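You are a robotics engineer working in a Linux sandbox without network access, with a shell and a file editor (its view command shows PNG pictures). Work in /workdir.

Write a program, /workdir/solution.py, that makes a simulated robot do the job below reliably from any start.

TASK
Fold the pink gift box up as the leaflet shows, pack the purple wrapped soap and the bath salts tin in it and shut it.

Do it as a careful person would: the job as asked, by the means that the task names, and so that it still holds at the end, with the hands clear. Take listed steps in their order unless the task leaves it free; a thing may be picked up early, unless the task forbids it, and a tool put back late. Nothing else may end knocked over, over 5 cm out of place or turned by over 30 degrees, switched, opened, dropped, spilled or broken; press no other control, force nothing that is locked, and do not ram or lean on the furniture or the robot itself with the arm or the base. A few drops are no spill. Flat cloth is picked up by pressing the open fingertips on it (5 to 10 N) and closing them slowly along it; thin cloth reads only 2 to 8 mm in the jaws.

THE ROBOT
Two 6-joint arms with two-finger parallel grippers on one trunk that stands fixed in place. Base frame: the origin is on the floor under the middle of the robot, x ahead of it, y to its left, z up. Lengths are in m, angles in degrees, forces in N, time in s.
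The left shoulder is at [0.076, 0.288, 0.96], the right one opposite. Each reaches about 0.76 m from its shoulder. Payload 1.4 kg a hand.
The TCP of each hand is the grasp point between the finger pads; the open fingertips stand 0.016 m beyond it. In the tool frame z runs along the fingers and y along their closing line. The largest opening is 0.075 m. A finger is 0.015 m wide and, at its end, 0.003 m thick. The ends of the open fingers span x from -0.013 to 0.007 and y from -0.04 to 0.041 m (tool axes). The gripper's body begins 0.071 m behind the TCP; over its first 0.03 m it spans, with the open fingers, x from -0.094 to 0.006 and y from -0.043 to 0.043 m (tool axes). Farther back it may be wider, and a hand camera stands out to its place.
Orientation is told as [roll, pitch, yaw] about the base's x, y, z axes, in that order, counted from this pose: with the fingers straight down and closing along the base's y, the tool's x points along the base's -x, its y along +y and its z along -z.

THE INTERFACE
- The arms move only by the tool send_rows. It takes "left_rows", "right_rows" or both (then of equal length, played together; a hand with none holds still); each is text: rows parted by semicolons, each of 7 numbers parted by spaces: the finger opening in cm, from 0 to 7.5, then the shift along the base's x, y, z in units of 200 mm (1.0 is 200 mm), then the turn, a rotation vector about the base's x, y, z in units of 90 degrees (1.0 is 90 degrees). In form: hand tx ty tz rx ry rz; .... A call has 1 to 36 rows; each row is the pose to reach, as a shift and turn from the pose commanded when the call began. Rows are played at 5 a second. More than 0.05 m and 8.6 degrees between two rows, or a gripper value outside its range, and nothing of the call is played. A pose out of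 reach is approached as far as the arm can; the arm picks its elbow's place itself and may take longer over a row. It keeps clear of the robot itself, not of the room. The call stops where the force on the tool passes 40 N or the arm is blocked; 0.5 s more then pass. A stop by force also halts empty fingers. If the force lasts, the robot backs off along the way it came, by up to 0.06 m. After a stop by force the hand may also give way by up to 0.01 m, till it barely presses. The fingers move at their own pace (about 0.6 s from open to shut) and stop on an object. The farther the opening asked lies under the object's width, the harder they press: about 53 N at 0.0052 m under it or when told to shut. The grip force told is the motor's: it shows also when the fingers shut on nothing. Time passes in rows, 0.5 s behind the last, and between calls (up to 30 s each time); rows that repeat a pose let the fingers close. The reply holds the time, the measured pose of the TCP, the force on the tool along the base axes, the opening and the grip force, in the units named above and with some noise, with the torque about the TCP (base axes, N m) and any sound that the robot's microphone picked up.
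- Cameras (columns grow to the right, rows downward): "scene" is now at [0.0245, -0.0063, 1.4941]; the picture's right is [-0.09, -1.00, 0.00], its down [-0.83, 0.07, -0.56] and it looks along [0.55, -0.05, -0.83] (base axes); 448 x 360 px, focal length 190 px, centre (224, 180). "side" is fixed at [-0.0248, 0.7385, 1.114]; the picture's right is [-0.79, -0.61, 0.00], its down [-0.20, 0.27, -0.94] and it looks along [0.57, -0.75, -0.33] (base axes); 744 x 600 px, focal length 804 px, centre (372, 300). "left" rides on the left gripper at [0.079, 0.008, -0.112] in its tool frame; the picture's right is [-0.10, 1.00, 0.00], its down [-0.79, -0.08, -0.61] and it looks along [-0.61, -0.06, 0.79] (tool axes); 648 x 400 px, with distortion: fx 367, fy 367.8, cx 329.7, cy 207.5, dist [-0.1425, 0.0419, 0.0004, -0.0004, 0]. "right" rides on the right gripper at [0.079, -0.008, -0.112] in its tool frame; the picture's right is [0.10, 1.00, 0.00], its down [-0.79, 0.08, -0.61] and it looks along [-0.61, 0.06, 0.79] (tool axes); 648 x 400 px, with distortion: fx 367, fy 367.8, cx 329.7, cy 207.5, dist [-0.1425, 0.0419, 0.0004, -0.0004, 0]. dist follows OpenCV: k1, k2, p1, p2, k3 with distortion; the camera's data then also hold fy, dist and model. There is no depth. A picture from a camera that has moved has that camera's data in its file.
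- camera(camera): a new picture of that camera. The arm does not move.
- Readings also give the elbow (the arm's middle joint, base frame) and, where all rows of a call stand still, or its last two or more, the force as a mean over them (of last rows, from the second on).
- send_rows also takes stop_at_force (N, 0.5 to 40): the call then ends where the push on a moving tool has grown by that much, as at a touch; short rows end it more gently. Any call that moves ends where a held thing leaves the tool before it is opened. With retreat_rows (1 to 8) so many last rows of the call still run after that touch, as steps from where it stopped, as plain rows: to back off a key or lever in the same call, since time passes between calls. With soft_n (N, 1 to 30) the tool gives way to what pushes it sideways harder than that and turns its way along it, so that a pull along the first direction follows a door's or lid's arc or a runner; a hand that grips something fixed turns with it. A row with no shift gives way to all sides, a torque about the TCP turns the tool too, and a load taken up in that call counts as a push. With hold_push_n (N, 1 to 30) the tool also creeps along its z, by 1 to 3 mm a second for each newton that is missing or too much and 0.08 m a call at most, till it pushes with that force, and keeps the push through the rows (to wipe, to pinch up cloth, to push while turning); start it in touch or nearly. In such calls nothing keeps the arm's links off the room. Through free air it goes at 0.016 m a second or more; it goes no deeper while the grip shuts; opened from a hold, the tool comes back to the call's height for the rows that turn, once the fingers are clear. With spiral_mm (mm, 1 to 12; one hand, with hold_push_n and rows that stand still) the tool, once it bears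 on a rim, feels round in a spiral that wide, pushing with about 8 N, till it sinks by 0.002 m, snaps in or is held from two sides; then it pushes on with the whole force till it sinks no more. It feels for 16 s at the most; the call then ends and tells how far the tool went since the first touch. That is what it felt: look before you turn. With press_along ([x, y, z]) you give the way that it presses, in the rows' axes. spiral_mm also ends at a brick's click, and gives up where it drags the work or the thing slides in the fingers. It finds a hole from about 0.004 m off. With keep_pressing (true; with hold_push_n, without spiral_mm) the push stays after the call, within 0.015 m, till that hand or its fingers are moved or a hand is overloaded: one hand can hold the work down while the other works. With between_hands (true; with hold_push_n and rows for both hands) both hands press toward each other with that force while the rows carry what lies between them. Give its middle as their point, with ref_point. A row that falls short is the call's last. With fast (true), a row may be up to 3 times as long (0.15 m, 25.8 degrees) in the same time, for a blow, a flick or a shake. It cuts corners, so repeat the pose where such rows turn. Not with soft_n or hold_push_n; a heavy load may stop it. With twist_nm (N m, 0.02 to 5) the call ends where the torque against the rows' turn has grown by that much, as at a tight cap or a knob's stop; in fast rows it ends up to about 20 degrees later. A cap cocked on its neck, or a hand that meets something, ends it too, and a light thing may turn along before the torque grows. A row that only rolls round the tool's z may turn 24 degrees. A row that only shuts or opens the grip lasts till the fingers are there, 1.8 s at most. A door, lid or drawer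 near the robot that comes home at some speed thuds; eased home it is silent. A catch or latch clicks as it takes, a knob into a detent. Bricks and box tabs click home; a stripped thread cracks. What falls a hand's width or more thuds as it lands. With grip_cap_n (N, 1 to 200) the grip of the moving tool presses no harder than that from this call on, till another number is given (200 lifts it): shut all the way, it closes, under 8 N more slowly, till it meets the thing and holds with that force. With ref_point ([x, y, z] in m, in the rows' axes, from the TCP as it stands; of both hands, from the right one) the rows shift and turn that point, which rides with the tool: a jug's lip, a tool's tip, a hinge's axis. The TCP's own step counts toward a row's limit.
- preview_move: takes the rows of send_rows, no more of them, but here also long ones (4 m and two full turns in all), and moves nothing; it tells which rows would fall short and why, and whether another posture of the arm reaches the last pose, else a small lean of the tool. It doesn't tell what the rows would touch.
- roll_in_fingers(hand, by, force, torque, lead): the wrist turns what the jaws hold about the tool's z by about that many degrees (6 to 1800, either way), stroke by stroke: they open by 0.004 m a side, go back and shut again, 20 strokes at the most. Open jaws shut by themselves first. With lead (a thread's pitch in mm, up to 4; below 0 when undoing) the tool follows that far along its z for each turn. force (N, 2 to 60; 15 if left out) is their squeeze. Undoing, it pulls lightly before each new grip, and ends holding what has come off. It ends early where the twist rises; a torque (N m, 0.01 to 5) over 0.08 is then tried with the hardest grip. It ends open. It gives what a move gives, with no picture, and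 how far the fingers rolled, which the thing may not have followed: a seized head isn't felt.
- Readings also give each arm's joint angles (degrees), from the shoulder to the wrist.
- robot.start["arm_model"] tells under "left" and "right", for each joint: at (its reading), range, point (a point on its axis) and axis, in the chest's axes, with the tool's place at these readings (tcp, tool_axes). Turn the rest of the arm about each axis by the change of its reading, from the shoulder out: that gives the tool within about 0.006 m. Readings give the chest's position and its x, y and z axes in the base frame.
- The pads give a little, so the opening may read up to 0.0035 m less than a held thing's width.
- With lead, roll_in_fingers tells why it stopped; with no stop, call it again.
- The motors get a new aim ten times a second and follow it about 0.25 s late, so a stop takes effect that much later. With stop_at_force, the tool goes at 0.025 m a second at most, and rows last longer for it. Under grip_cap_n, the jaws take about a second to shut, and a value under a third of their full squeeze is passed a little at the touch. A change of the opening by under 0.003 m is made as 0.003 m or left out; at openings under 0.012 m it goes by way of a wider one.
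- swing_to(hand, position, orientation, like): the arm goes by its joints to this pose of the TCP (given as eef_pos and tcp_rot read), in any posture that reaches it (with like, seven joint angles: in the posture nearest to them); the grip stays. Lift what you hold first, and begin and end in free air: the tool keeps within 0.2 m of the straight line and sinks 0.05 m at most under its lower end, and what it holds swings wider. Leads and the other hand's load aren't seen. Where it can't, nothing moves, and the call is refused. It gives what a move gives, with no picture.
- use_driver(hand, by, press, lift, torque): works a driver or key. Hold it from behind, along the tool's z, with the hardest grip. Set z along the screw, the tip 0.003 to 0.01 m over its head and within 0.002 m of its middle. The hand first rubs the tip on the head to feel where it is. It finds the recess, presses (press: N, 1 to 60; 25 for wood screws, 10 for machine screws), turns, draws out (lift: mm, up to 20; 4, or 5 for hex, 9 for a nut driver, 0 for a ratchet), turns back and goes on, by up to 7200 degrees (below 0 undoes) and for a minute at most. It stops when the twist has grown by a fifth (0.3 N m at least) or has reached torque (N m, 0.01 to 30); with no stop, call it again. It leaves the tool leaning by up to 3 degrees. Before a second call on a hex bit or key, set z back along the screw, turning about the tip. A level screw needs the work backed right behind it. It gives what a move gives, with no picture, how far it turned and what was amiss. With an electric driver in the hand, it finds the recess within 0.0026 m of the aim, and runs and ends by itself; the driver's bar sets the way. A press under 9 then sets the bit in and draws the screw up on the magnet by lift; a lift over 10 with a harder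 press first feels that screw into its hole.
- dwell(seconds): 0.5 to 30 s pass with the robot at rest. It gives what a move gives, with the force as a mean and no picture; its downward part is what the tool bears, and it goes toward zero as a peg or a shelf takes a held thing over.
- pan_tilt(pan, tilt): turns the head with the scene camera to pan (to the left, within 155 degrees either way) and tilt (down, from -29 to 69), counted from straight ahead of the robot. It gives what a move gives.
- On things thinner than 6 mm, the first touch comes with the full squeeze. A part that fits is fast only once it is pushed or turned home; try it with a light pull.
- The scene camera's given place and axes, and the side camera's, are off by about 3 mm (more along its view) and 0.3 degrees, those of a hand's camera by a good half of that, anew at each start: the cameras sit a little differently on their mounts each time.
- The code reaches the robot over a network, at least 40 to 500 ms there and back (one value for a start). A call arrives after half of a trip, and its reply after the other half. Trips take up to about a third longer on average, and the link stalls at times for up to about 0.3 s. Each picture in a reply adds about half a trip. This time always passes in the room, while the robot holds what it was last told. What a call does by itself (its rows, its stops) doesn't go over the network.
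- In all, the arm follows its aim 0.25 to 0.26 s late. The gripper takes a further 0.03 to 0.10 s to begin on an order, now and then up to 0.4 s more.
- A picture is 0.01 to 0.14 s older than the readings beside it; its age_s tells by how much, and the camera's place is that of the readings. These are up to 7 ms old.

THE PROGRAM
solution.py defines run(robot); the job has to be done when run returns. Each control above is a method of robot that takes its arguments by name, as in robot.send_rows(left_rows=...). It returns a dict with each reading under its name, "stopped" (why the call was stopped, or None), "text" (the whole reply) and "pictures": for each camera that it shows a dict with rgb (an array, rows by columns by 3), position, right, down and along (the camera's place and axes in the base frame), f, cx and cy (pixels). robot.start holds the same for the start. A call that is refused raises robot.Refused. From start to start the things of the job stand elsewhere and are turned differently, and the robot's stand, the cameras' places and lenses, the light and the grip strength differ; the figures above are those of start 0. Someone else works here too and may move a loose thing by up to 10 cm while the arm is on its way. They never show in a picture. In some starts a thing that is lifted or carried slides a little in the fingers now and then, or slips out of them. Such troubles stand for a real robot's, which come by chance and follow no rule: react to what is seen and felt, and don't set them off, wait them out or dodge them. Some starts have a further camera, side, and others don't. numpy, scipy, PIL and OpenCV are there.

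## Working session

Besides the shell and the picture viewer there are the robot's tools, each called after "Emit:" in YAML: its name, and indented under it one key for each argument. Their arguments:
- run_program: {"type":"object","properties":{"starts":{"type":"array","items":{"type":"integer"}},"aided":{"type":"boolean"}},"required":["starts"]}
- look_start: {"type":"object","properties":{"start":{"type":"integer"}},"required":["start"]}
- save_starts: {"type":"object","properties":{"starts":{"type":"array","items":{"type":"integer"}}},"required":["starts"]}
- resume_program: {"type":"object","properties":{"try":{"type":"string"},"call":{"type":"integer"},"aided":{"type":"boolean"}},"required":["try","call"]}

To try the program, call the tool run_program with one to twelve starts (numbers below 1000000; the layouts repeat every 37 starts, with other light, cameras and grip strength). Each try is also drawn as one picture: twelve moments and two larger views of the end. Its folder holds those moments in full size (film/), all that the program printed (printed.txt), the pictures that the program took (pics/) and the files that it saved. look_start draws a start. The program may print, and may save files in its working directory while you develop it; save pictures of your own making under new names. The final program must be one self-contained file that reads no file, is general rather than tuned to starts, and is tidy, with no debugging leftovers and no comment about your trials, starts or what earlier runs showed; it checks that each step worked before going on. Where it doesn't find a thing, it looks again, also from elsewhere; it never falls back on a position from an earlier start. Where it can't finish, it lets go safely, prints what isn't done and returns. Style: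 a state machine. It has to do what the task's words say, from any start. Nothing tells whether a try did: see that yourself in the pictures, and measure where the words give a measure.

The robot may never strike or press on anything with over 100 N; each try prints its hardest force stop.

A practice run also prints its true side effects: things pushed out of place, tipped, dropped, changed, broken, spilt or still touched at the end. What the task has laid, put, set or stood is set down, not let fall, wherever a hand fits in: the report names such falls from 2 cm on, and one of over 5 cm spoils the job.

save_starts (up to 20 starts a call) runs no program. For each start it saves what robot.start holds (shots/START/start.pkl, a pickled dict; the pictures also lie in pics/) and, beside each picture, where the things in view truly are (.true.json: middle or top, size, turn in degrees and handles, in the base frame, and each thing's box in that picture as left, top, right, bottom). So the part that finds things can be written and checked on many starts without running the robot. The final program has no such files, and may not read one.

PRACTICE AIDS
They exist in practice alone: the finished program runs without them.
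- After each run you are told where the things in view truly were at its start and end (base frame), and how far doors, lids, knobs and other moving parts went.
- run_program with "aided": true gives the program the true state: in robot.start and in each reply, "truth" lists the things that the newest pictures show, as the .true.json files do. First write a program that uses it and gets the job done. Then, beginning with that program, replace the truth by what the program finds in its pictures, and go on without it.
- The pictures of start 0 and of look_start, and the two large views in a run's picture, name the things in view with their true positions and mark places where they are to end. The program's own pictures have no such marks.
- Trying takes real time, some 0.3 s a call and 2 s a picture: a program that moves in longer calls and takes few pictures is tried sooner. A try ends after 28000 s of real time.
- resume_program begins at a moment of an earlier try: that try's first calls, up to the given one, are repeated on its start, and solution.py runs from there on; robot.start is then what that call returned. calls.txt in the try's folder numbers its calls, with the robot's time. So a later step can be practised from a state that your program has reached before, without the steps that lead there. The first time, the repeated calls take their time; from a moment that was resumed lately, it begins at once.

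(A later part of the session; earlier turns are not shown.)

```bash
cd /workdir; cat src/75_pack.py src/80_job.py src/90_dev.py
```

```text
# ---------------------------------------------------------------- packing and shutting

class Pack:
    """Lifts a gift and sets it down in its half of the box."""
    PATIENCE = 5

    def __init__(self, gift):
        self.gift, self.label = gift, f'pack the {gift.name}'

    def grip(self, o):
        """The tool's pose on the gift, and the gift's place in the tool once the pads have squared it up."""
        gift, level = self.gift, turn(EZ * np.radians(o.roll))
        R = turn(EY * np.radians(o.lean)) @ DOWN
        canted = gift.place[:3, :3] @ level @ turn(EX * np.radians(o.cant))
        deep = gift.size[2] - 0.004 - gift.size[1] / 2 * abs(way(o.cant).imag) - 0.005 * abs(way(o.lean).imag)
        pose = tip_at(canted @ R, gift.place[:3, 3] - EZ * deep)
        return pose, inv(pose) @ frame(canted, gift.place[:3, 3])

    def takes(self, bench):
        gift = self.gift

        def trace(o):
            pose, o.cost = self.grip(o)[0], abs(o.cant) / 40 + abs(o.lean) / 150
            return [raised(backed(pose, 0.02), 0.04), pose]

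        options = choices(roll=range(0, 360, 20 if gift.round else 180), lean=(0, -12, 12, -25, 25, -38, 38),
                          cant=(0,) if gift.round else (0, -6, 6, -12, 12))
        touch = ('base',) if bench.holds(gift) else ()
        ways = Ways(options, trace, [bench.box] * 2, 0.068, touch, ignore=('tray', gift.name))
        return [o for arm in bench.arms.values() for o in bench.planner.picks(ways, arm, np.eye(4))]

    def setting(self, box, o):
        spot = np.array([o.half * (36 if self.gift.round else 31), 5, 2.5]) * MM + EZ * self.gift.size[2]
        return box.place @ frame(turn(EZ * np.radians(o.end)), spot) @ inv(self.grip(o)[1])

    def ways(self, bench):
        halves = [-np.sign(apply(inv(bench.box.place), gift.place[:3, 3])[0]) for gift in bench.packed] or (1, -1)
        options = [SimpleNamespace(roll=o.roll, lean=o.lean, cant=o.cant, cost=o.cost, hand=o.arm.hand, half=half, end=end)
                   for o in self.takes(bench) for half in halves for end in ((0, 180) if self.gift.round else (90, -90))]

        def trace(o):
            pose = self.setting(bench.box, o)
            o.support = apply(pose, TIP)
            return [raised(pose, 0.062), pose]

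        return Ways(options, trace, [bench.box] * 2, self.gift.size[1] + 0.01, touch=('base',))

    def plans(self, bench):
        return [[self.ways(bench)], *Shut().plans(bench)]

    def do(self, bench, o):
        arm, gift = o.arm, self.gift
        bench.approach(arm, raised(self.setting(bench.box, o), 0.08), 0.068)
        seen_at_box = arm.chain
        bench.planner.things.pop(gift.name, None)
        bench.travel(arm, raised(backed(self.grip(o)[0], 0.02), 0.04))
        before, found = gift.place, gift.find([arm.picture()], gift.place[:3, 3], 0.02)
        if found is None or np.linalg.norm(found[:3, 3] - before[:3, 3]) > 0.015:
            gift.place = None
            raise Setback(f'the {gift.name} is not where it was')
        change = 0 if gift.round else (heading(found) - heading(before) + 90) % 180 - 90
        gift.place = lying(*found[:2, 3], heading(before) + change, found[2, 3])
        (pose, held), bench.hunted = self.grip(o), gift
        arm.go(backed(pose, 0.02), pose, step=0.012, hold=1)
        arm.settle()
        arm.go(Key(opening=0.0), hold=7, grip_cap_n=gift.force)
        if not -0.006 < arm.width() - gift.size[1] < 0.009:
            raise Setback(f'the {gift.name} is not in the fingers')
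        arm.load = apply(held, Block(np.eye(4), -gift.size * [0.5, 0.5, 1], gift.size * [0.5, 0.5, 0]).corners())
        arm.go(raised(pose, 0.03), step=0.012, carrying=True)
        pose = self.setting(bench.box, o)
        bench.travel(arm, raised(pose, 0.062))
        arm.chain = seen_at_box
        arm.go(raised(pose, 0.05), pose, step=0.01, hold=1, carrying=True)
        arm.go(Key(push=-2 * EZ), hold=1, carrying=True)
        arm.load, gift.place = None, pose @ held
        arm.go(Key(opening=gift.size[1] + 0.01, push=NONE), hold=3, grip_cap_n=200)
        arm.go(raised(pose, 0.08), step=0.015)


class Pull:
    """Hooks a gift that is too far off to be gripped, and draws it nearer."""
    PATIENCE = 3

    def __init__(self, gift):
        self.gift, self.label = gift, f'draw the {gift.name} nearer'

    def poses(self, o):
        place = self.gift.place @ frame(turn(EZ * np.radians(o.roll)))
        R = place[:3, :3] @ turn(EX * np.radians(o.lean)) @ turn(EZ * o.flip * np.pi / 2) @ DOWN
        return [tip_at(R, apply(place, np.array([0, y, z]) * MM)) for y, z in ((42, 30), (42, -11), (-30, -11), (-20, 30))]

    def plans(self, bench):
        def trace(o):
            o.cost = o.lean / 150
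            return self.poses(o)

        away = [roll for roll in (0, 180) if self.gift.place[:2, 1] @ self.gift.place[:2, 3] * way(roll).real > 0]
        return [[Ways(choices(roll=away, flip=FLIPS, lean=(10, 20, 30, 40, 50)), trace, [bench.box] * 4, 0.045, ignore=('tray', self.gift.name))]]

    def do(self, bench, o):
        poses, bench.hunted = self.poses(o), self.gift
        bench.travel(o.arm, poses[0], 0.045)
        o.arm.go(*poses[1:], step=0.008)


class Shut:
    """One hand swings the lid over, while the other keeps the box from sliding and then tucks the flap in."""
    label, PATIENCE = 'shut the lid', 6
    # Angles of the back wall and the lid, the place on the lid that is pushed (mm), and the hand's lean.
    SWING = [(72, 18, 110, 35), (84, 28, 92, 35), (90, 40, 72, 35), (90, 52, 65, 35), (90, 63, 64, 35),
             (90, 72, 65, 30), (90, 80, 66, 26), (90, 90, 66, 21)]

    @staticmethod
    def state(box, wall, lid, flap=None):
        return box.bent({'back wall': wall, 'lid': lid, 'flap': box.angle['flap'] if flap is None else flap})

    def swing(self, box):
        """States of the box, with the place of the leading fingertip and the lean of its hand."""
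        wall, lid = box.angle['back wall'], box.angle['lid']
        if lid > 25:
            first = [(box, box.behind('lid', 0, 190, off), 35) for off in (45, 12, -2)]
        else:
            half = self.state(box, max(wall, (wall + 72) / 2), max(lid, (lid + 18) / 2))
            first = [(state, state.point(0, 255.6, -1.5, 'lid') + box.place[:3, :3] @ [0, off, -0.015], 35)
                     for state, off in ((box, 0.04), (box, 0.01), (half, 0.008))]
        states = [self.state(box, max(w, wall), max(a, min(lid, 63))) for w, a, _, _ in self.SWING]
        return first + [(state, state.behind('lid', 0, 122.7 + (y if lid <= 25 else min(y, 67)), -2), lean)
                        for state, (_, _, y, lean) in zip(states, self.SWING)]

    @staticmethod
    def pushing(box, o, point, lean):
        H = box.hinge('back wall')
        x, _, z = apply(inv(H), point) / MM
        return astride(H, o, 90 - lean, x + 1j * z, inner_tip(o, 0.078))

    def tuck(self, box):
        """States of the box, with the place of the shut fingertips."""
        over, on_flap = self.state(box, 90, 63), [self.state(box, 90, *angles) for angles in ((63,), (63, 85), (63, 114), (72, 110))]
        return ([(box, box.point(0, -100, 60))] + [(over, box.point(0, y, z)) for y, z in ((-77, 42), (-112, 55), (-110, 105))]
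                + [(state, state.behind('flap', 0, 284.6, off)) for state, off in zip(on_flap, (6, 0, 0, 0))])

    def plans(self, bench):
        box = bench.box
        swing, tuck = self.swing(box), self.tuck(box)
        swing = swing[:8:-1] + swing[:9]

        def trace(o):
            o.cost, o.support = abs(o.tilt) / 150, box.point(0, 0, 0)
            return [self.pushing(box, o, point, lean) for _, point, lean in swing]

        holder = Ways(choices(flip=FLIPS, tilt=TILTS, y=[0]), trace, [state for state, _, _ in swing], 0.075,
                      skip=(*BACK_EARS, 'back wall', 'lid', 'flap'))
        worker = Ways(fingertip_options(), lambda o: [tip_at(box.place[:3, :3] @ o.R, point) for _, point in tuck],
                      [state for state, _ in tuck], 0.0, touch=('flap', *FRONT))
        return [[worker, holder]]

    def do(self, bench, o, holder):
        arm, other, rig = o.arm, holder.arm, bench.rig
        R = bench.box.place[:3, :3] @ o.R
        bench.approach(arm, tip_at(R, self.tuck(bench.box)[0][1]), 0.0)
        bench.approach(other, self.pushing(bench.box, holder, *self.swing(bench.box)[0][1:]), 0.075)
        box = bench.box
        swing = [self.pushing(box, holder, point, lean) for _, point, lean in self.swing(box)]
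        tuck, back, rest = [tip_at(R, point) for _, point in self.tuck(box)], box.place[:3, 1], box.angle['flap']
        bench.expect({'back wall': 89, 'lid': 91, 'flap': 87}, {'back wall': 52, 'lid': 45, 'flap': rest},
                     {'back wall': 85, 'lid': 65, 'flap': rest}, low=-15, high=8)
        arm.go(tuck[1], step=0.01)
        other.contact = inner_tip(holder, 0.075)
        other.go(swing[1], step=0.01)
        pushes = ((0.5, 0), (1, 0), (1.5, 0), (2, 0.5), (1.5, 1), (1, 1.5))
        other.go(*(Key(pose, push=-back * a - EZ * b) for pose, (a, b) in zip(swing[2:], pushes)), Key(push=-1.5 * EZ), step=0.008, hold=1)
        arm.go(*tuck[2:5], step=0.012)
        other.contact, trims = inner_tip(holder, -0.075), {arm: NONE, other: NONE}
        for lid, flap, pose in [(63, angle, swing[7]) for angle in np.linspace(rest, 114, 5)[1:]] + [(72, 112, swing[8])]:
            state = self.state(box, 90, lid, flap)
            push = state.frames['flap'][:3, 2] * 0.1 * (flap - rest)
            servo(rig, {arm: Key(tip_at(R, state.behind('flap', 0, 284.6)), push=push),
                        other: Key(pose, push=-back * (0.5 + 0.8 * push @ back) - 1.5 * EZ)}, trims)
        other.contact = inner_tip(holder, 0.075)
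        other.go(Key(swing[9], push=other.push - 6 * EZ), step=0.004, hold=1)
        rig.move({arm: [Key(push=NONE), shift(-0.03 * back) @ arm.aim()], other: [Key(push=-back - 6 * EZ), Key()]}, step=0.01)
        other.go(Key(swing[10], push=-back - 4 * EZ), step=0.004, hold=2)
        rig.wait(30)
        other.go(Key(push=NONE), backed(other.aim(), 0.05), step=0.01)
# ---------------------------------------------------------------- the state machine

class Job:
    """Each state is a method that returns the next state."""

    def __init__(self, robot):
        self.bench = Bench(Rig(robot))
        self.tries, self.met = collections.Counter(), set()
        self.skills, self.skill, self.picks, self.leg = [], None, None, None
        self.legs = self.setbacks = self.surveys = 0

    def run(self):
        state = self.start
        while state:
            try:
                state = state()
            except Setback as setback:
                print(f'Setback: {setback}')
                self.setbacks += 1
                state = self.give_up if self.setbacks > 30 else self.survey if state in (self.start, self.survey, self.look) else self.recover

    def start(self):
        for arm in self.bench.arms.values():
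            arm.swing(HOME[arm.hand])
        return self.survey

    def survey(self):
        bench = self.bench
        self.surveys += 1
        if self.surveys > 8:
            return self.give_up
        if bench.planner:
            bench.clear_hands()
        bench.survey((4, -12, 18)[(self.surveys - 1) % 3])
        if not any(arm.calibrated for arm in bench.arms.values()):
            bench.calibrate(bench.arms['left' if bench.box.place[1, 3] > 0 else 'right'])
        return self.look

    def look(self):
        self.bench.look()
        if self.bench.hunted:
            self.bench.find(self.bench.hunted)
        return self.choose

    def folded(self, name, good, enough, patience):
        """Whether a fold will do: it should rest at good, but after some tries or once it has done so, enough is enough."""
        angle = self.bench.box.angle[name]
        if angle >= good or angle >= enough and (name in self.met or self.tries[f'fold the {name}'] >= patience):
            self.met.add(name)
            return True
        return False

    def open_steps(self):
        """The skills that would further the first step of the leaflet that is not done."""
        bench, angle = self.bench, self.bench.box.angle
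        if not bench.locked():
            if angle['front wall'] > 80 and angle['wall top'] + angle['inner wall'] > 150:
                return [LockFront()]
            return ([Stroke(name) for name in SIDES if not self.folded(name, 76, 55, 8)]
                    or [Ear(name, 108) for name in FRONT_EARS if not self.folded(name, 48, 38, 2)]
                    + [Ear(name, 160) for name in BACK_EARS if not self.folded(name, 83, 62, 2)]
                    or [RollFront()])
        on_lid = ([Stroke(name) for name in WINGS if not self.folded(name, 87, 80, 9)]
                  or [Stroke(name) for name in ['flap'] if not self.folded(name, 50, 40, 8)])
        if on_lid:
            return on_lid if angle['base'] > 25 else [RaiseBack()]
        if angle['base'] > 10:
            return [SetDown()]
        loose = [gift for gift in bench.gifts if gift not in bench.packed]
        for gift in loose:
            if gift.place is None:
                bench.find(gift)
        if loose:
            packs = [Pack(gift) for gift in loose]
            return [pack for pack in packs if any(o.cost < 0.9 for o in pack.takes(bench))][:1] or [Pull(loose[0])]
        return [] if angle['back wall'] > 80 and angle['lid'] > 82 else [Shut()]

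    def choose(self):
        bench = self.bench
        self.skills = self.open_steps()
        if not self.skills:
            return self.finish
        skills = [skill for skill in self.skills if self.tries[skill.label] < skill.PATIENCE]
        if not skills:
            return self.give_up
        skills = [skill for skill in skills if self.skill and skill.label == self.skill.label] or skills
        rated = []
        for skill in skills:
            plans = skill.plans(bench)
            bests = [bench.planner.best(roles) for roles in plans]
            rated.append((sum(min(cost, 9) for cost, _ in bests), bests[0][1], skill, plans))
        rated.sort(key=lambda entry: entry[0])
        cost, self.picks, self.skill, plans = rated[0]
        if cost > 0.5 * sum(map(len, plans)) and not isinstance(self.skill, Pull) and self.legs < (2 if self.picks else 6):
            grips = Carry().grips(bench.box)
            for later, (cost, _, skill, plans) in enumerate(rated):
                self.leg = bench.planner.station(bench.box, plans, grips, min(cost, 6) - 0.1) if not (later and self.picks) else None
                if self.leg:
                    self.skill = skill
                    return self.carry
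        if not self.picks:
            self.tries[self.skill.label] += 1
            raise Setback(f'no way to {self.skill.label}')
        return self.work

    def prepare(self, arms):
        """Calibrates the arms that are new to the work and parks the idle one. Tells whether the plan still holds."""
        new = [arm for arm in arms if not arm.calibrated]
        for arm in new:
            self.bench.calibrate(arm)
        self.bench.park(*(arm for arm in self.bench.arms.values() if arm is not arms[-1]))
        return not new

    def carry(self):
        if not self.prepare([self.leg.arm]):
            return self.choose
        self.legs += 1
        Carry().do(self.bench, self.leg)
        return self.look

    def work(self):
        if not self.prepare([o.arm for o in self.picks]):
            return self.choose
        self.legs = 0
        self.tries[self.skill.label] += 1
        self.skill.do(self.bench, *self.picks)
        return self.look

    def recover(self):
        self.bench.release()
        return self.look

    def finish(self):
        self.bench.clear_hands()
        self.bench.rig.wait(20)
        self.bench.look()
        if self.open_steps():
            return self.choose
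        self.bench.clear_hands()
        print('The box is folded, packed and shut.')

    def give_up(self):
        self.bench.release()
        self.bench.clear_hands()
        print('Not done:', ', '.join(skill.label for skill in self.skills) or 'finding the box', 'and all that follows.')


def run(robot):
    Job(robot).run()


# ================================================================ development hooks
import base64, io, pickle, time, zlib, traceback, os
CONFIG = {}
#CONFIG#
DEV = SimpleNamespace(out=None, calls=0, truth={}, t=0, pics=0, job=None, cpu=0, views=[])
def P(*a):
    if DEV.out is None: DEV.out = open('out.txt', 'w')
    print(f'[{DEV.calls} t{DEV.t:.0f} c{time.process_time() - DEV.cpu:.0f}]', *a, file=DEV.out, flush=True)
def fm(v): return ','.join(str(int(round(x))) for x in v)
def short(n): return n.replace('pink gift box ', '').replace('lid wing', 'wing').replace('lid flap', 'flap')
def ab(k): return ''.join(w[0] for w in k.split()) if ' ' in k else k
def angles(A): return ' '.join(f'{ab(k)}={v:.0f}' for k, v in A.items() if abs(v) > 1.5)
def true_box():
    t = DEV.truth.get('pink gift box')
    if not t: return ''
    A = {short(k): v['now'] for k, v in DEV.truth.items() if k.startswith('pink gift box ') and 'now' in v}
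    return f"{fm(np.array(t['centre']) * 1000)} yaw {t['yaw']:.1f} tilt {t.get('tilt', 0):.0f} " + angles({k: A[k] for k in PANELS if k in A})
def est_box(box): return f"{fm(box.point(0, 0, 0, 'base') * 1000)} yaw {wrapped(heading(box.place)):.1f} " + angles(box.angle)

def tru(name): return next((v['now'] for k, v in DEV.truth.items() if short(k) == name), 0)
def NOTE(s, skill, o, box):
    if not DEV.truth or not CONFIG.get('notes', 1): return
    arm = o.arm; H = box.hinge(skill.name); R = H[:3, :3].T; z = -(R @ arm.pose()[:3, 2]); a = tru(skill.name)
    tips = [apply(inv(H) @ arm.pose(), inner_tip(o, m * arm.width())) * 1000 for m in (1, -1)]
    P(f'   {s:7} a={a:5.1f} lean {np.degrees(np.arctan2(-z[0], z[2])):5.1f} w {arm.width() * 1000:.1f} g {arm.grip()} pin {fm(tips[0])} out {fm(tips[1])}',
      'card', fm(R @ (DEV.truth['pink gift box']['centre'] - box.point(0, 0, 0, 'base')) * 1000), 'F', fm(R @ arm.rig.reading[arm.hand + '_force']), 'cmd', fm([np.linalg.norm(gap(arm.commanded, arm.read())[:3]) * 1000]))
_call = Rig.call
def call(self, name, **k):
    try: r = _call(self, name, **k)
    except Setback as e: P('REFUSED', name, e); raise
    DEV.calls += 1; DEV.t = r.get('time', DEV.t)
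    for t in r.get('truth') or []: DEV.truth[t['name']] = t
    if name == 'camera' and CONFIG.get('pics', 1):
        for c, p in r['pictures'].items(): cv2.imwrite(f'my_{DEV.calls:04d}_{c}.jpg', p['rgb'][..., ::-1], [cv2.IMWRITE_JPEG_QUALITY, 92])
    if r.get('stopped'): P('  stopped:', r['stopped'][:90])
    if 'heard' in r['text']: P('  ', re.findall('heard:.*', r['text']))
    if 'out of reach' in r['text']: P('   out of reach')
    return r
Rig.call = call

_move = Rig.move
def move(self, keys, **k):
    f = sys._getframe(1)
    while f.f_code.co_name in ('go', 'move'): f = f.f_back
    try: _move(self, keys, **k)
    finally:
        if CONFIG.get('moves', 1) and f.f_code.co_name not in ('travel',):
            for a in keys:
                P(f"    {f.f_code.co_name}:{f.f_lineno} {a.hand[0]} miss {fm(a.miss() * 1000)} w {a.width() * 1000:.1f} push {fm(a.push)} F {fm(self.reading[a.hand + '_force'])}",
                  true_box() if CONFIG.get('moves', 1) > 1 else '')
import sys
Rig.move = move

def traced(cls, name, before=None, after=None):
    old = getattr(cls, name)
    def new(self, *a, **k):
        if before: before(self, *a, **k)
        r = old(self, *a, **k)
        if after: after(self, r, *a, **k)
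        return r
    new.__name__ = name
    setattr(cls, name, new)

def light(view):
    v = copy.copy(view); v.__dict__.pop('odds', None); v.__dict__.pop('arm', None)
    return dict(pose=v.pose, f=v.f, centre=v.centre, size=v.size, clear=cv2.imencode('.png', v.clear)[1], jpg=cv2.imencode('.jpg', v.rgb[..., ::-1], [cv2.IMWRITE_JPEG_QUALITY, 96])[1])
def keep(kind, bench, views, **more):
    if CONFIG.get('pics', 1):
        pickle.dump(dict(views=[light(v) for v in views], place=bench.box.place, angle=bench.box.angle, fixed=bench.fixed, unsure=bench.unsure,
                         guesses=[g.angle for g in bench.guesses], truth=DEV.truth, **more), open(f'v_{DEV.calls:04d}_{kind}.pkl', 'wb'))
def fit_text(f): return f'n {f.count}/{f.expected} share {f.share:.2f} score {f.score:.0f} missed {[ab(m) for m in f.missed]}'
def explained(b, f, views):
    P('  explain', len(views), fit_text(f), '|', est_box(f.box))
    keep('look', b, views, fit=(f.box.place, f.box.angle, [v.pose for v in f.views]))
traced(Bench, 'explain', None, explained)
traced(Bench, 'look', None, lambda b, r: (P('SEEN ', est_box(b.box)), P('TRUE ', true_box())))
traced(Bench, 'register', None, lambda b, f, v, reach: (P('  register', fit_text(f), fm(gap(f.views[0].pose, v.pose) * np.repeat([1000, 57.3], 3))),
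                                                      keep('reg', b, [v], fit=(f.box.place, f.box.angle, [u.pose for u in f.views]))))
traced(Bench, 'survey', None, lambda b, r, pan: P('SURVEY', est_box(b.box), '| true', true_box(), '| edge', fm(b.planner.edge[:2, 3] * 1000),
       {k: fm(t.pose[:3, 3] * 1000) for k, t in b.planner.things.items()}))
traced(Bench, 'find', None, lambda b, r, g: P('FOUND', g.name, fm(g.place[:3, 3] * 1000), round(heading(g.place)), 'packed' * (g in b.packed),
       '| true', [(fm(np.array(t['centre']) * 1000), t.get('yaw')) for k, t in DEV.truth.items() if k == g.name]))
_fit_arm = fit_arm
def fit_arm(arm, fits, values, centre):
    v, m = _fit_arm(arm, fits, values, centre)
    P('  cal', arm.hand, np.degrees(v[:6]).round(1), 'moved', fm(v[12:15] * 1000), np.degrees(v[15:]).round(1), 'misfit', m.round(1)); return v, m
_refine = refine
def refine(views, box, *a):
    f = _refine(views, box, *a)
    if sys._getframe(1).f_code.co_name == 'glance':
        P('  glance', fit_text(f), 'view', (gap(f.views[0].pose, views[0].pose) * np.repeat([1000, 57.3], 3)).round(1), 'box', fm(gap(f.box.place, box.place)[:2] * 1000))
        keep('glance', DEV.job.bench, views, fit=(f.box.place, f.box.angle, [u.pose for u in f.views]))
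    return f
def option(o): return o.arm.hand + ' ' + ' '.join(f'{k}={v:.2f}' if isinstance(v, float) else f'{k}={v}' for k, v in vars(o).items() if np.isscalar(v))
def chose(j, r):
    if r.__name__ == 'carry': P('== CARRY for', j.skill.label, option(j.leg), '->', est_box(j.bench.box.at(j.leg.moves[-1] @ j.bench.box.place))[:24])
    elif r.__name__ == 'work': P('== WORK', j.skill.label, ' | '.join(map(option, j.picks)))
    else: P('==', r.__name__)

class Saver(pickle.Pickler):
    def persistent_id(self, o):
        if o is DEV.job.bench.rig.robot: return 'robot'
        if isinstance(o, type) and globals().get(o.__name__) is o and o.__module__ == Box.__module__: return 'class ' + o.__name__
        if callable(o) and getattr(o, '__name__', '') == '<lambda>': return 'tint %d' % [g.tint for g in DEV.job.bench.gifts].index(o)
        if isinstance(o, np.ndarray) and o.size > 200000 and (o.ndim == 3 or o.dtype == np.float32): return 'none'
        if o is DEV.job.bench.rig.reading: return 'reading'
class Loader(pickle.Unpickler):
    def persistent_load(self, k):
        return {'robot': DEV.robot, 'none': None, 'reading': DEV.robot.start}[k] if ' ' not in k else globals()[k[6:]] if k[0] == 'c' else gifts()[int(k[5:])].tint
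class Stop(BaseException): pass
def choosing(j):
    if CONFIG.get('save', 1):
        b = io.BytesIO(); Saver(b).dump((j, DEV.calls, DEV.truth)); open(f'state_{DEV.calls:04d}.bin', 'wb').write(zlib.compress(b.getvalue()))
    if any(s.label.endswith(w) for w in CONFIG.get('until', []) for s in j.open_steps()) or DEV.t > CONFIG.get('time', 1e9) + DEV.t0: raise Stop
traced(Job, 'choose', choosing, chose)
_print = print
def print(*a, **k):
    if 'file' not in k: P('PRINT', *a)
    _print(*a, **k)

def run(robot):
    DEV.cpu, DEV.robot, DEV.t0 = time.process_time(), robot, robot.start.get('time', 0)
    try:
        if 'state' in CONFIG:
            DEV.job, DEV.calls, DEV.truth = Loader(io.BytesIO(zlib.decompress(base64.b64decode(CONFIG['state'])))).load()
            DEV.job.start = DEV.job.choose
            exec(CONFIG.get('patch', ''), globals(), dict(job=DEV.job, bench=DEV.job.bench))
        else:
            for t in robot.start.get('truth') or []: DEV.truth[t['name']] = t
            DEV.job = Job(robot)
        DEV.job.run()
    except Stop: P('STOP')
    except Exception: P('CRASH', traceback.format_exc()); _print('CRASH', traceback.format_exc()[-300:])
    P('END', true_box(), dict(DEV.job.tries), 'setbacks', DEV.job.setbacks)
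```

```bash
cd /workdir; cat dev/x5.py; cat dev/build.py; cat runs/081_start2/out.txt | cut -c1-150 | head -70
```

```text
def experiment(self):
    bench = self.bench; arm = bench.arms['left']
    for name, flip, trials in CONFIG['trials']:
        sk = Stroke(name); o = SimpleNamespace(flip=flip, tilt=0, y=0, dip=4.5, most=30, arm=arm, path=sk.path(0, 4.5, 30))
        bench.approach(arm, *sk.hovering(bench.box, o)[:2])
        for t0 in trials:
            t = SimpleNamespace(**{**dict(behind=8, lean=8, pin=22, inward=4, share=0.3, tilt=0, close=0, rate=25, n=3, g=3), **t0})
            o.tilt = t.tilt; tb = DEV.truth['pink gift box']
            box = bench.box.at(lying(*tb['centre'][:2], tb['yaw'])); H = box.hinge(name); out = H[:3, 0]
            span = sk.length + t.behind; wide = min(74.5, span + 13); push = -t.pin * EZ - t.inward * out
            arm.go(sk.key(box, o, -3, wide, t.behind + (wide - span) * 0.55, 8)._replace(push=NONE), step=0.015, hold=1)
            arm.settle(1, 0.002)
            arm.contact = inner_tip(o, (1 - 2 * t.share) * span * MM)
            arm.go(sk.key(box, o, -3, wide, t.behind + (wide - span) * 0.55), Key(push=-14 * EZ), step=0.004)
            level = -3 - np.degrees(gap(arm.pose(), arm.aim())[3:] @ H[:3, 1])
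            w = span
            for i in range(5):
                arm.go(sk.key(box, o, level, w, t.behind)._replace(push=push), hold=2)
                if arm.grip() > t.g: break
                w -= 3.2
            P(name, t0, 'level %.1f' % level, i); NOTE('squeeze', sk, o, box)
            arm.contact = inner_tip(o, span * MM)
            arm.go(sk.key(box, o, t.lean, w - t.close, t.behind), turn_step=t.rate, **(dict(fast=True) if t.rate > 8.5 else {}))
            NOTE('up', sk, o, box); a = []
            for _ in range(t.n): bench.rig.wait(0.5); a.append((round(tru(name), 1), arm.grip()))
            P('     ', a)
            arm.go(sk.key(box, o, 0, 74, t.behind), Key(push=NONE), sk.key(box, o, 0, 74, t.behind + 4, 15))
        arm.go(raised(arm.aim(), 0.05))
Job.choose = experiment
"""build.py [final] [key=value ...] [state=run/state_N.bin]"""
import sys, glob, base64, ast
final = 'final' in sys.argv[1:]
text = '\n\n'.join(open(f).read().strip('\n') + '\n' for f in sorted(glob.glob('/workdir/src/[1-8]*.py')))
if not final:
    cfg, extra = {}, ''
    for a in sys.argv[1:]:
        k, v = a.split('=', 1)
        if k == 'state':
            r, n = v.split(':'); v = base64.b64encode(open(glob.glob(f'/workdir/runs/{r}_*/state_{int(n):04d}.bin')[0], 'rb').read()).decode()
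        elif k == 'until': v = v.split(',')
        elif k == 'extra': extra = open(f'/workdir/dev/{v}.py').read()
        elif k != "patch": v = eval(v)
        cfg[k] = v
    text += open('/workdir/src/90_dev.py').read().replace('#CONFIG#', f'CONFIG = {cfg!r}') + extra
compile(text, 'solution.py', 'exec'); open('/workdir/solution.py', 'w').write(text); print(len(text.splitlines()), 'lines')
[31 t80 c0]   glance n 55/68 share 0.81 score 4972 missed [] view [ 0.1 -1.3  0.5 -0.1  0.  -0.1] box 0,1
[34 t85 c0] right side {} level -2.0 0
[34 t85 c0]    squeeze a=  0.9 lean  -1.9 w 61.2 g 10.6 pin -9,-2,-2 out 52,-2,-4 card 3,-1,0 F 6,1,20 cmd 27
[35 t86 c0]    up      a= 12.5 lean   7.4 w 61.0 g 7.9 pin -10,-2,-2 out 51,-2,6 card 3,-1,0 F 5,0,22 cmd 30
[38 t89 c0]       [(12.5, 7.1), (12.5, 7.6), (12.5, 7.7)]
[42 t97 c0] right side {} level -2.1 0
[42 t97 c0]    squeeze a=  1.2 lean  -1.7 w 61.2 g 8.5 pin -9,-3,-2 out 52,-3,-3 card 3,0,0 F 6,-1,23 cmd 28
[43 t98 c0]    up      a= 13.2 lean   7.9 w 60.7 g 5.4 pin -9,-3,-2 out 51,-3,7 card 3,0,0 F 6,-2,22 cmd 29
[46 t101 c0]       [(13.2, 5.6), (13.2, 5.5), (13.2, 5.4)]
[52 t111 c0] right side {'rate': 3} level -2.0 1
[52 t111 c0]    squeeze a=  1.7 lean  -1.4 w 59.0 g 15.0 pin -7,-2,-2 out 52,-2,-3 card 2,0,0 F 7,0,22 cmd 26
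[53 t113 c0]    up      a= 13.5 lean   8.4 w 58.5 g 12.4 pin -8,-2,-2 out 50,-2,7 card 2,0,0 F 5,0,22 cmd 30
[56 t116 c0]       [(13.5, 11.9), (13.5, 11.7), (13.5, 12.0)]
[61 t125 c0] right side {'behind': 15} level -2.2 0
[61 t125 c0]    squeeze a=  0.2 lean  -2.4 w 67.5 g 7.8 pin -16,-2,-2 out 51,-1,-5 card 2,0,0 F 6,0,23 cmd 27
[62 t126 c0]    up      a= 13.9 lean   7.8 w 67.0 g 3.5 pin -17,-2,-2 out 50,-1,7 card 1,0,0 F 6,-1,22 cmd 29
[65 t129 c0]       [(13.9, 3.7), (13.9, 3.5), (13.9, 3.4)]
[71 t139 c0] right side {'g': 10} level -1.9 1
[71 t139 c0]    squeeze a=  1.9 lean  -1.3 w 59.7 g 23.2 pin -7,-2,-2 out 53,-2,-3 card 3,0,0 F 7,0,22 cmd 26
[72 t140 c0]    up      a= 13.8 lean   8.5 w 59.2 g 19.6 pin -7,-2,-1 out 51,-2,7 card 3,0,0 F 5,-1,23 cmd 30
[75 t144 c0]       [(13.8, 19.3), (13.8, 19.3), (13.8, 18.4)]
[81 t153 c0] right side {'close': 3.2} level -1.8 1
[81 t153 c0]    squeeze a=  1.8 lean  -1.4 w 59.0 g 15.6 pin -7,-2,-2 out 52,-2,-3 card 3,0,0 F 7,-1,22 cmd 25
[82 t155 c0]    up      a= 12.5 lean   8.6 w 54.0 g 4.7 pin -4,-2,-2 out 49,-2,7 card 1,0,0 F 7,-1,23 cmd 31
[85 t158 c0]       [(12.6, 4.3), (12.5, 4.7), (12.5, 4.5)]
[90 t167 c0] right side {'tilt': 15} level -2.4 0
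[90 t167 c0]    squeeze a=  0.3 lean  -2.0 w 61.0 g 7.9 pin -9,2,-1 out 52,1,-3 card 2,0,0 F 7,-1,22 cmd 19
[91 t168 c0]    up      a= 12.1 lean   7.6 w 60.5 g 4.7 pin -10,1,0 out 50,1,8 card 2,0,0 F 6,0,22 cmd 25
[94 t172 c0]       [(12.2, 5.0), (12.2, 5.1), (12.2, 4.8)]
[99 t181 c0] right side {'tilt': -15} level -2.2 0
[99 t181 c0]    squeeze a=  0.2 lean  -2.3 w 60.7 g 9.6 pin -10,-3,-1 out 51,-3,-3 card 1,0,0 F 6,0,22 cmd 39
[100 t182 c0]    up      a= 12.1 lean   7.5 w 60.2 g 7.4 pin -10,-3,-1 out 49,-2,7 card 1,0,0 F 6,-1,21 cmd 44
[103 t186 c0]       [(12.1, 7.4), (12.1, 6.8), (12.1, 6.1)]
[108 t195 c0] right side {'lean': 3} level -2.0 0
[108 t195 c0]    squeeze a=  1.5 lean  -1.5 w 61.0 g 9.0 pin -8,-3,-1 out 53,-2,-3 card 4,0,0 F 8,0,23 cmd 26
[109 t196 c0]    up      a=  7.5 lean   3.5 w 60.7 g 8.1 pin -7,-2,-2 out 53,-2,2 card 4,0,0 F 5,0,22 cmd 27
[112 t199 c0]       [(7.5, 8.0), (7.5, 7.8), (7.5, 8.1)]
[118 t209 c1] right side {'lean': 3, 'g': 10} level -2.0 1
[118 t209 c1]    squeeze a=  1.8 lean  -1.4 w 59.7 g 23.3 pin -8,-2,-2 out 52,-2,-3 card 3,0,0 F 7,1,22 cmd 25
[119 t210 c1]    up      a=  7.4 lean   3.8 w 57.3 g 7.7 pin -6,-2,-2 out 51,-2,2 card 2,0,0 F 5,0,21 cmd 27
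[122 t213 c1]       [(7.4, 7.4), (7.4, 7.4), (7.4, 7.3)]
[124 t217 c1] END 407,263,722 yaw -174.0 tilt 0  {} setbacks 0
```

```bash
cd /workdir; cat src/15_arm.py; grep -n "== WORK\|SEEN\|TRUE\|PRINT" runs/082_start2/out.txt | cut -c1-170 | tail -50
```

```text
# ---------------------------------------------------------------- the arms' shape

TIP = np.array([0, 0, 0.016])
# Along a finger: z, least x, greatest x and thickness, in the tool frame.
FINGER = np.array([(-71, -94, 8, 29), (-65, -90, 8, 27), (-52, -60, 8, 23), (-40, -38, 8, 19), (-30, -28, 7.5, 16),
                   (-20, -20, 7, 13), (-10, -15, 6.5, 10), (0, -11, 6, 7), (8, -8, 5.5, 5), (16, -5, 5, 3)]) * MM
TRUNK = Block(np.eye(4), (-0.2, -0.15, 0.3), (0.125, 0.15, 1.5))
SHELF = Block(np.eye(4), (-0.12, -0.42, 0.79), (0.168, 0.42, 0.86))
# The joints trail their command by friction (radians), and give way to a load (N m per radian).
LAG = np.radians([0.25, 0.8, 0.5, 0.5, 0.45, 0.38])
STIFFNESS = np.array([80, 80, 80, 10, 10, 10.0])
# An arm counts as blocked if its tool stays much farther than this behind its command.
MOST_LEAD = 0.08


@functools.lru_cache(64)
def hand_parts(opening):
    """Points on the two fingers, the gripper's body, its motor and its camera, in the tool frame."""
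    finger = np.array([(x, y, z) for z, x0, x1, thick in FINGER[1:]
                       for x in np.linspace(x0, x1, 2 + int((x1 - x0) / 0.022))
                       for y in (opening / 2, min(opening / 2 + thick, 0.05))])
    body = [(x, y, z) for x in (-94, -69, -44, -19, 6) for y in (-44, -22, 0, 22, 44) for z in (-71, -92)]
    motor = [(-44 + 30 * d.real, 30 * d.imag, z) for d in way(np.arange(8) * 45) for z in (-120, -150, -175, -197)]
    camera = [(82 + x, y, -122 + z) for x, z in ((-20, 0), (20, 0), (0, 20), (0, -20)) for y in (-22, 22)]
    camera += [(x, 0, -126) for x in (0, 20, 40)]
    return finger, finger * [1, -1, 1], np.array(body) * MM, np.array(motor) * MM, np.array(camera) * MM


def hand_distance(points, opening):
    """Roughly how far points in the tool frame lie outside the hand."""
    x, y, z = points[..., 0], np.abs(points[..., 1]), points[..., 2]
    x0, x1, thick = (np.interp(z, FINGER[:, 0], column) for column in FINGER.T[1:])
    fingers = [(x0 - x) * np.interp(z, (-0.05, -0.02), (0.5, 0.9)), x - x1, opening / 2 - y,
               y - np.minimum(opening / 2 + thick, 0.05), z - 0.016, -0.075 - z]
    body = [np.abs(x + 0.044) - 0.05, y - 0.044, np.abs(z + 0.083) - 0.012]
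    motor = [np.hypot(x + 0.044, y) - 0.03, np.abs(z + 0.145) - 0.052]
    camera = [np.abs(x - 0.082) - 0.02, y - 0.022, np.abs(z + 0.122) - 0.02]
    return functools.reduce(np.minimum, [functools.reduce(np.maximum, part) for part in (fingers, body, motor, camera)])


class Chain:
    """Kinematics of one arm."""

    def __init__(self, model, chest):
        self.used = [i for i, (low, high) in enumerate(model['range']) if high > low]
        self.zero = np.radians(model['at'])[self.used]
        self.low, self.high = np.radians(model['range'])[self.used].T
        self.point = np.array(model['point'])[self.used] + chest
        self.axis = np.array([unit(model['axis'][i]) for i in self.used])
        self.tool = frame(square(model['tool_axes']), np.add(model['tcp'], chest))

    def adjusted(self, offsets, moved):
        """The chain with offsets on its joints' readings, and moved as a whole."""
        chain = copy.copy(self)
        chain.zero, chain.tool = self.zero - offsets, moved @ self.tool
        chain.point, chain.axis = apply(moved, self.point), self.axis @ moved[:3, :3].T
        return chain

    def links(self, joints):
        """For many postures, how each link has moved from where the model has it."""
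        T, links = np.eye(4), []
        for point, axis, angle in zip(self.point, self.axis, (np.atleast_2d(joints) - self.zero).T[..., None, None]):
            K, M = np.cross(np.eye(3), axis), np.tile(np.eye(4), (len(angle), 1, 1))
            M[:, :3, :3] += np.sin(angle) * K + (1 - np.cos(angle)) * (K @ K)
            M[:, :3, 3] = point - M[:, :3, :3] @ point
            T = T @ M
            links.append(T)
        return links

    def poses(self, joints):
        return self.links(joints)[-1] @ self.tool

    def yields(self, joints, force, contact):
        """For many postures, how far the joints and the TCP must be sent on to push with a point of the tool."""
        links = np.stack(self.links(joints), 1)
        axes = np.einsum('nkij,kj->nki', links[..., :3, :3], self.axis)
        points = np.einsum('nkij,kj->nki', links[..., :3, :3], self.point) + links[..., :3, 3]
        tool = links[:, -1] @ self.tool
        leads = np.cross(axes, apply(tool, [contact]) - points) @ force / STIFFNESS
        return leads, np.linalg.norm(np.einsum('nk,nki->ni', leads, np.cross(axes, tool[:, None, :3, 3] - points)), axis=1)

    def wrist(self):
        return self.point[5] + self.axis[5] * ((self.point[4] - self.point[5]) @ self.axis[5])

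    def solve(self, poses):
        """Joint angles for many poses, and how far (m) each is out of reach."""
        def signed(a, b, axis):
            return np.arctan2(np.sum(np.cross(a, b) * axis, -1), np.sum(a * b, -1))

        sign, (_, side0, _, _, fifth0, sixth0) = np.sign(self.axis[0, 2]), self.axis
        up = self.axis[0] * sign
        out0 = np.cross(side0, up)
        p = (np.r_[self.point[1:4], [self.wrist()]] - self.point[0]) @ (out0 + 1j * up)
        M = np.asarray(poses) @ inv(self.tool)
        R = M[:, :3, :3]
        wrist, sixth = R @ self.wrist() + M[:, :3, 3] - self.point[0], R @ sixth0
        pan = np.arctan2(wrist @ side0, wrist @ out0)[:, None]
        out, side = np.cos(pan) * out0 + np.sin(pan) * side0, np.cos(pan) * side0 - np.sin(pan) * out0
        fifth = np.cross(side, sixth) * np.sign(np.cross(side0, sixth0) @ fifth0)
        fifth /= np.linalg.norm(fifth, axis=1)[:, None] + 1e-12
        pitch = (np.sum(fifth * out, 1) + 1j * fifth @ up) / (fifth0 @ (out0 + 1j * up))
        span = np.sum(wrist * out, 1) + 1j * wrist @ up - (p[3] - p[2]) * pitch - p[0]
        a, b, c = abs(p[1] - p[0]), abs(p[2] - p[1]), abs(span)
        elbow = span / c * a * np.exp(1j * np.arccos(np.clip((a * a + c * c - b * b) / (2 * a * c), -1, 1)))
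        upper, fore = elbow / (p[1] - p[0]), (span - elbow) / (p[2] - p[1])
        joints = self.zero + np.c_[pan * sign, -np.angle(upper), -np.angle(fore / upper), -np.angle(pitch / fore),
                                   signed(np.cross(fifth, side), sixth, fifth)
                                   - signed(np.cross(fifth0, side0), sixth0, fifth0), signed(fifth, R @ fifth0, sixth)]
        middle = (self.low + self.high) / 2
        return (joints - middle + np.pi) % (2 * np.pi) - np.pi + middle, np.maximum(c - a - b, 0)

    def ease(self, poses):
        """Joint angles for many poses, and how far they are from their limits: 1 is ample, below 0 is too near."""
        joints, short = self.solve(poses)
        low = np.degrees(joints - self.low) - [0, 0, 20, 0, 15, 0]
        high = np.degrees(self.high - joints) - [0, 0, 15, 0, 15, 0]
        return joints, np.minimum(low, high).min(1) / 10 - 100 * short

    def body(self, joints, opening):
        """Points of the hand, then centres of spheres along the wrist and the forearm; with their radii."""
        links, hand, wrist = self.links(joints), np.vstack(hand_parts(opening)), self.wrist()
        out = unit(self.point[4] - wrist)
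        points = np.concatenate([apply(links[5] @ self.tool, hand),
                                 apply(links[3], [wrist + out * 0.035, wrist + out * 0.06]),
                                 apply(links[2], np.linspace(self.point[2], self.point[3], 6))], 1)
        return points, np.r_[np.zeros(len(hand)), 0.033, 0.033, [0.038] * 5, 0.045]


57:[95 t190 c7] == WORK fold the right side left flip=-1 tilt=0 y=12 dip=4 most=28 behind=13.20 cost=0.47
68:[111 t221 c7] SEEN  428,261,721 yaw -176.3 rs=2
69:[111 t221 c7] TRUE  427,262,722 yaw -176.0 tilt 0 
70:[111 t221 c8] == WORK fold the right side left flip=1 tilt=0 y=-12 dip=4 most=28 behind=13.07 cost=0.49
81:[125 t243 c8] PRINT Setback: the right side has not been seized
83:[129 t250 c8] SEEN  430,264,721 yaw -175.8 rs=2
84:[129 t250 c8] TRUE  430,262,722 yaw -176.0 tilt 0 
85:[129 t250 c9] == WORK fold the right side left flip=1 tilt=0 y=-12 dip=4 most=28 behind=13.10 cost=0.48
94:[143 t279 c9] SEEN  431,264,721 yaw -175.7 rs=9
95:[143 t279 c9] TRUE  431,262,722 yaw -176.0 tilt 0 rs=9
96:[143 t279 c10] == WORK fold the right side left flip=-1 tilt=0 y=-12 dip=4 most=28 behind=14.21 cost=0.40
101:[150 t291 c10] PRINT Setback: stopped in row 2 (left hand): the force on the tool passed its limit at 40 N (the readings are from after the stop)
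103:[155 t300 c10] SEEN  431,263,721 yaw -176.1 rs=12
104:[155 t300 c10] TRUE  430,262,722 yaw -176.0 tilt 0 rs=9
105:[155 t300 c10] == WORK fold the right side left flip=-1 tilt=0 y=-12 dip=4 most=28 behind=14.85 cost=0.37
115:[169 t330 c11] SEEN  431,262,721 yaw -176.2 rs=19
116:[169 t330 c11] TRUE  431,262,722 yaw -176.0 tilt 0 rs=17
117:[169 t330 c11] == WORK fold the right side left flip=1 tilt=0 y=-12 dip=4 most=28 behind=16.90 cost=0.29
122:[177 t351 c11] SEEN  430,264,721 yaw -175.7 rs=26
123:[177 t351 c11] TRUE  430,262,722 yaw -176.0 tilt 0 rs=23
124:[177 t351 c12] == WORK fold the right side left flip=-1 tilt=0 y=-12 dip=0 most=28 behind=17.88 cost=0.26
130:[189 t387 c12] SEEN  454,264,721 yaw -176.5 rs=54
131:[189 t387 c12] TRUE  453,264,722 yaw -177.0 tilt 0 rs=54
132:[189 t387 c12] == WORK fold the right side left flip=-1 tilt=0 y=12 dip=0 most=28 behind=33.97 cost=0.15
137:[199 t426 c13] SEEN  455,267,721 yaw -176.8 rs=77
138:[199 t426 c13] TRUE  454,264,722 yaw -176.0 tilt 0 rs=79
145:[215 t470 c23] SEEN  370,347,721 yaw 93.9 flap=120 rs=77
146:[215 t470 c23] TRUE  371,347,722 yaw 94.0 tilt 0 rs=78
147:[215 t470 c24] == WORK fold the left side left flip=1 tilt=0 y=-12 dip=4 most=36 behind=12.96 cost=0.50
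157:[229 t502 c24] SEEN  373,349,721 yaw 94.3 rs=79 ls=5
158:[229 t502 c24] TRUE  371,349,722 yaw 94.0 tilt 0 rs=78
159:[229 t502 c25] == WORK fold the left side left flip=1 tilt=0 y=-12 dip=4 most=28 behind=13.49 cost=0.44
169:[243 t531 c25] SEEN  370,350,721 yaw 94.6 rs=76
170:[243 t531 c25] TRUE  371,349,722 yaw 94.0 tilt 0 rs=78
171:[243 t531 c25] == WORK fold the left side left flip=1 tilt=0 y=-12 dip=4 most=28 behind=12.92 cost=0.50
182:[260 t567 c26] SEEN  374,349,721 yaw 94.4 rs=78 ls=6
183:[260 t567 c26] TRUE  372,348,722 yaw 94.0 tilt 0 rs=78 ls=4
184:[260 t567 c26] == WORK fold the left side left flip=1 tilt=0 y=-12 dip=4 most=28 behind=13.64 cost=0.43
197:[280 t607 c33] SEEN  371,349,721 yaw 94.3 flap=120 rs=78 ls=19
198:[280 t607 c33] TRUE  372,348,722 yaw 94.0 tilt 0 rs=78 ls=16
199:[280 t607 c33] == WORK fold the left side left flip=1 tilt=0 y=-12 dip=4 most=36 behind=17.04 cost=0.20
204:[288 t643 c33] PRINT Setback: stopped in row 4 (left hand): the force on the tool passed its limit at 40 N (the readings are from after the stop)
207:[295 t658 c35] SEEN  369,373,721 yaw 94.9 rs=76 ls=43
208:[295 t658 c35] TRUE  369,372,722 yaw 95.0 tilt 0 rs=77 ls=43
209:[295 t658 c35] == WORK fold the left side left flip=1 tilt=0 y=-12 dip=0 most=36 behind=26.56 cost=0.10
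214:[304 t697 c35] SEEN  370,377,721 yaw 95.5 rs=76 ls=74
215:[304 t697 c35] TRUE  369,374,722 yaw 95.0 tilt 0 rs=77 ls=74
216:[304 t697 c35] == WORK fold the left side left flip=1 tilt=0 y=-12 dip=0 most=20 behind=50.03 cost=0.04
224:[319 t755 c41] SEEN  369,376,721 yaw 95.4 flap=121 rs=76 ls=77
225:[319 t755 c41] TRUE  369,376,722 yaw 95.0 tilt 0 rs=77 ls=77
```

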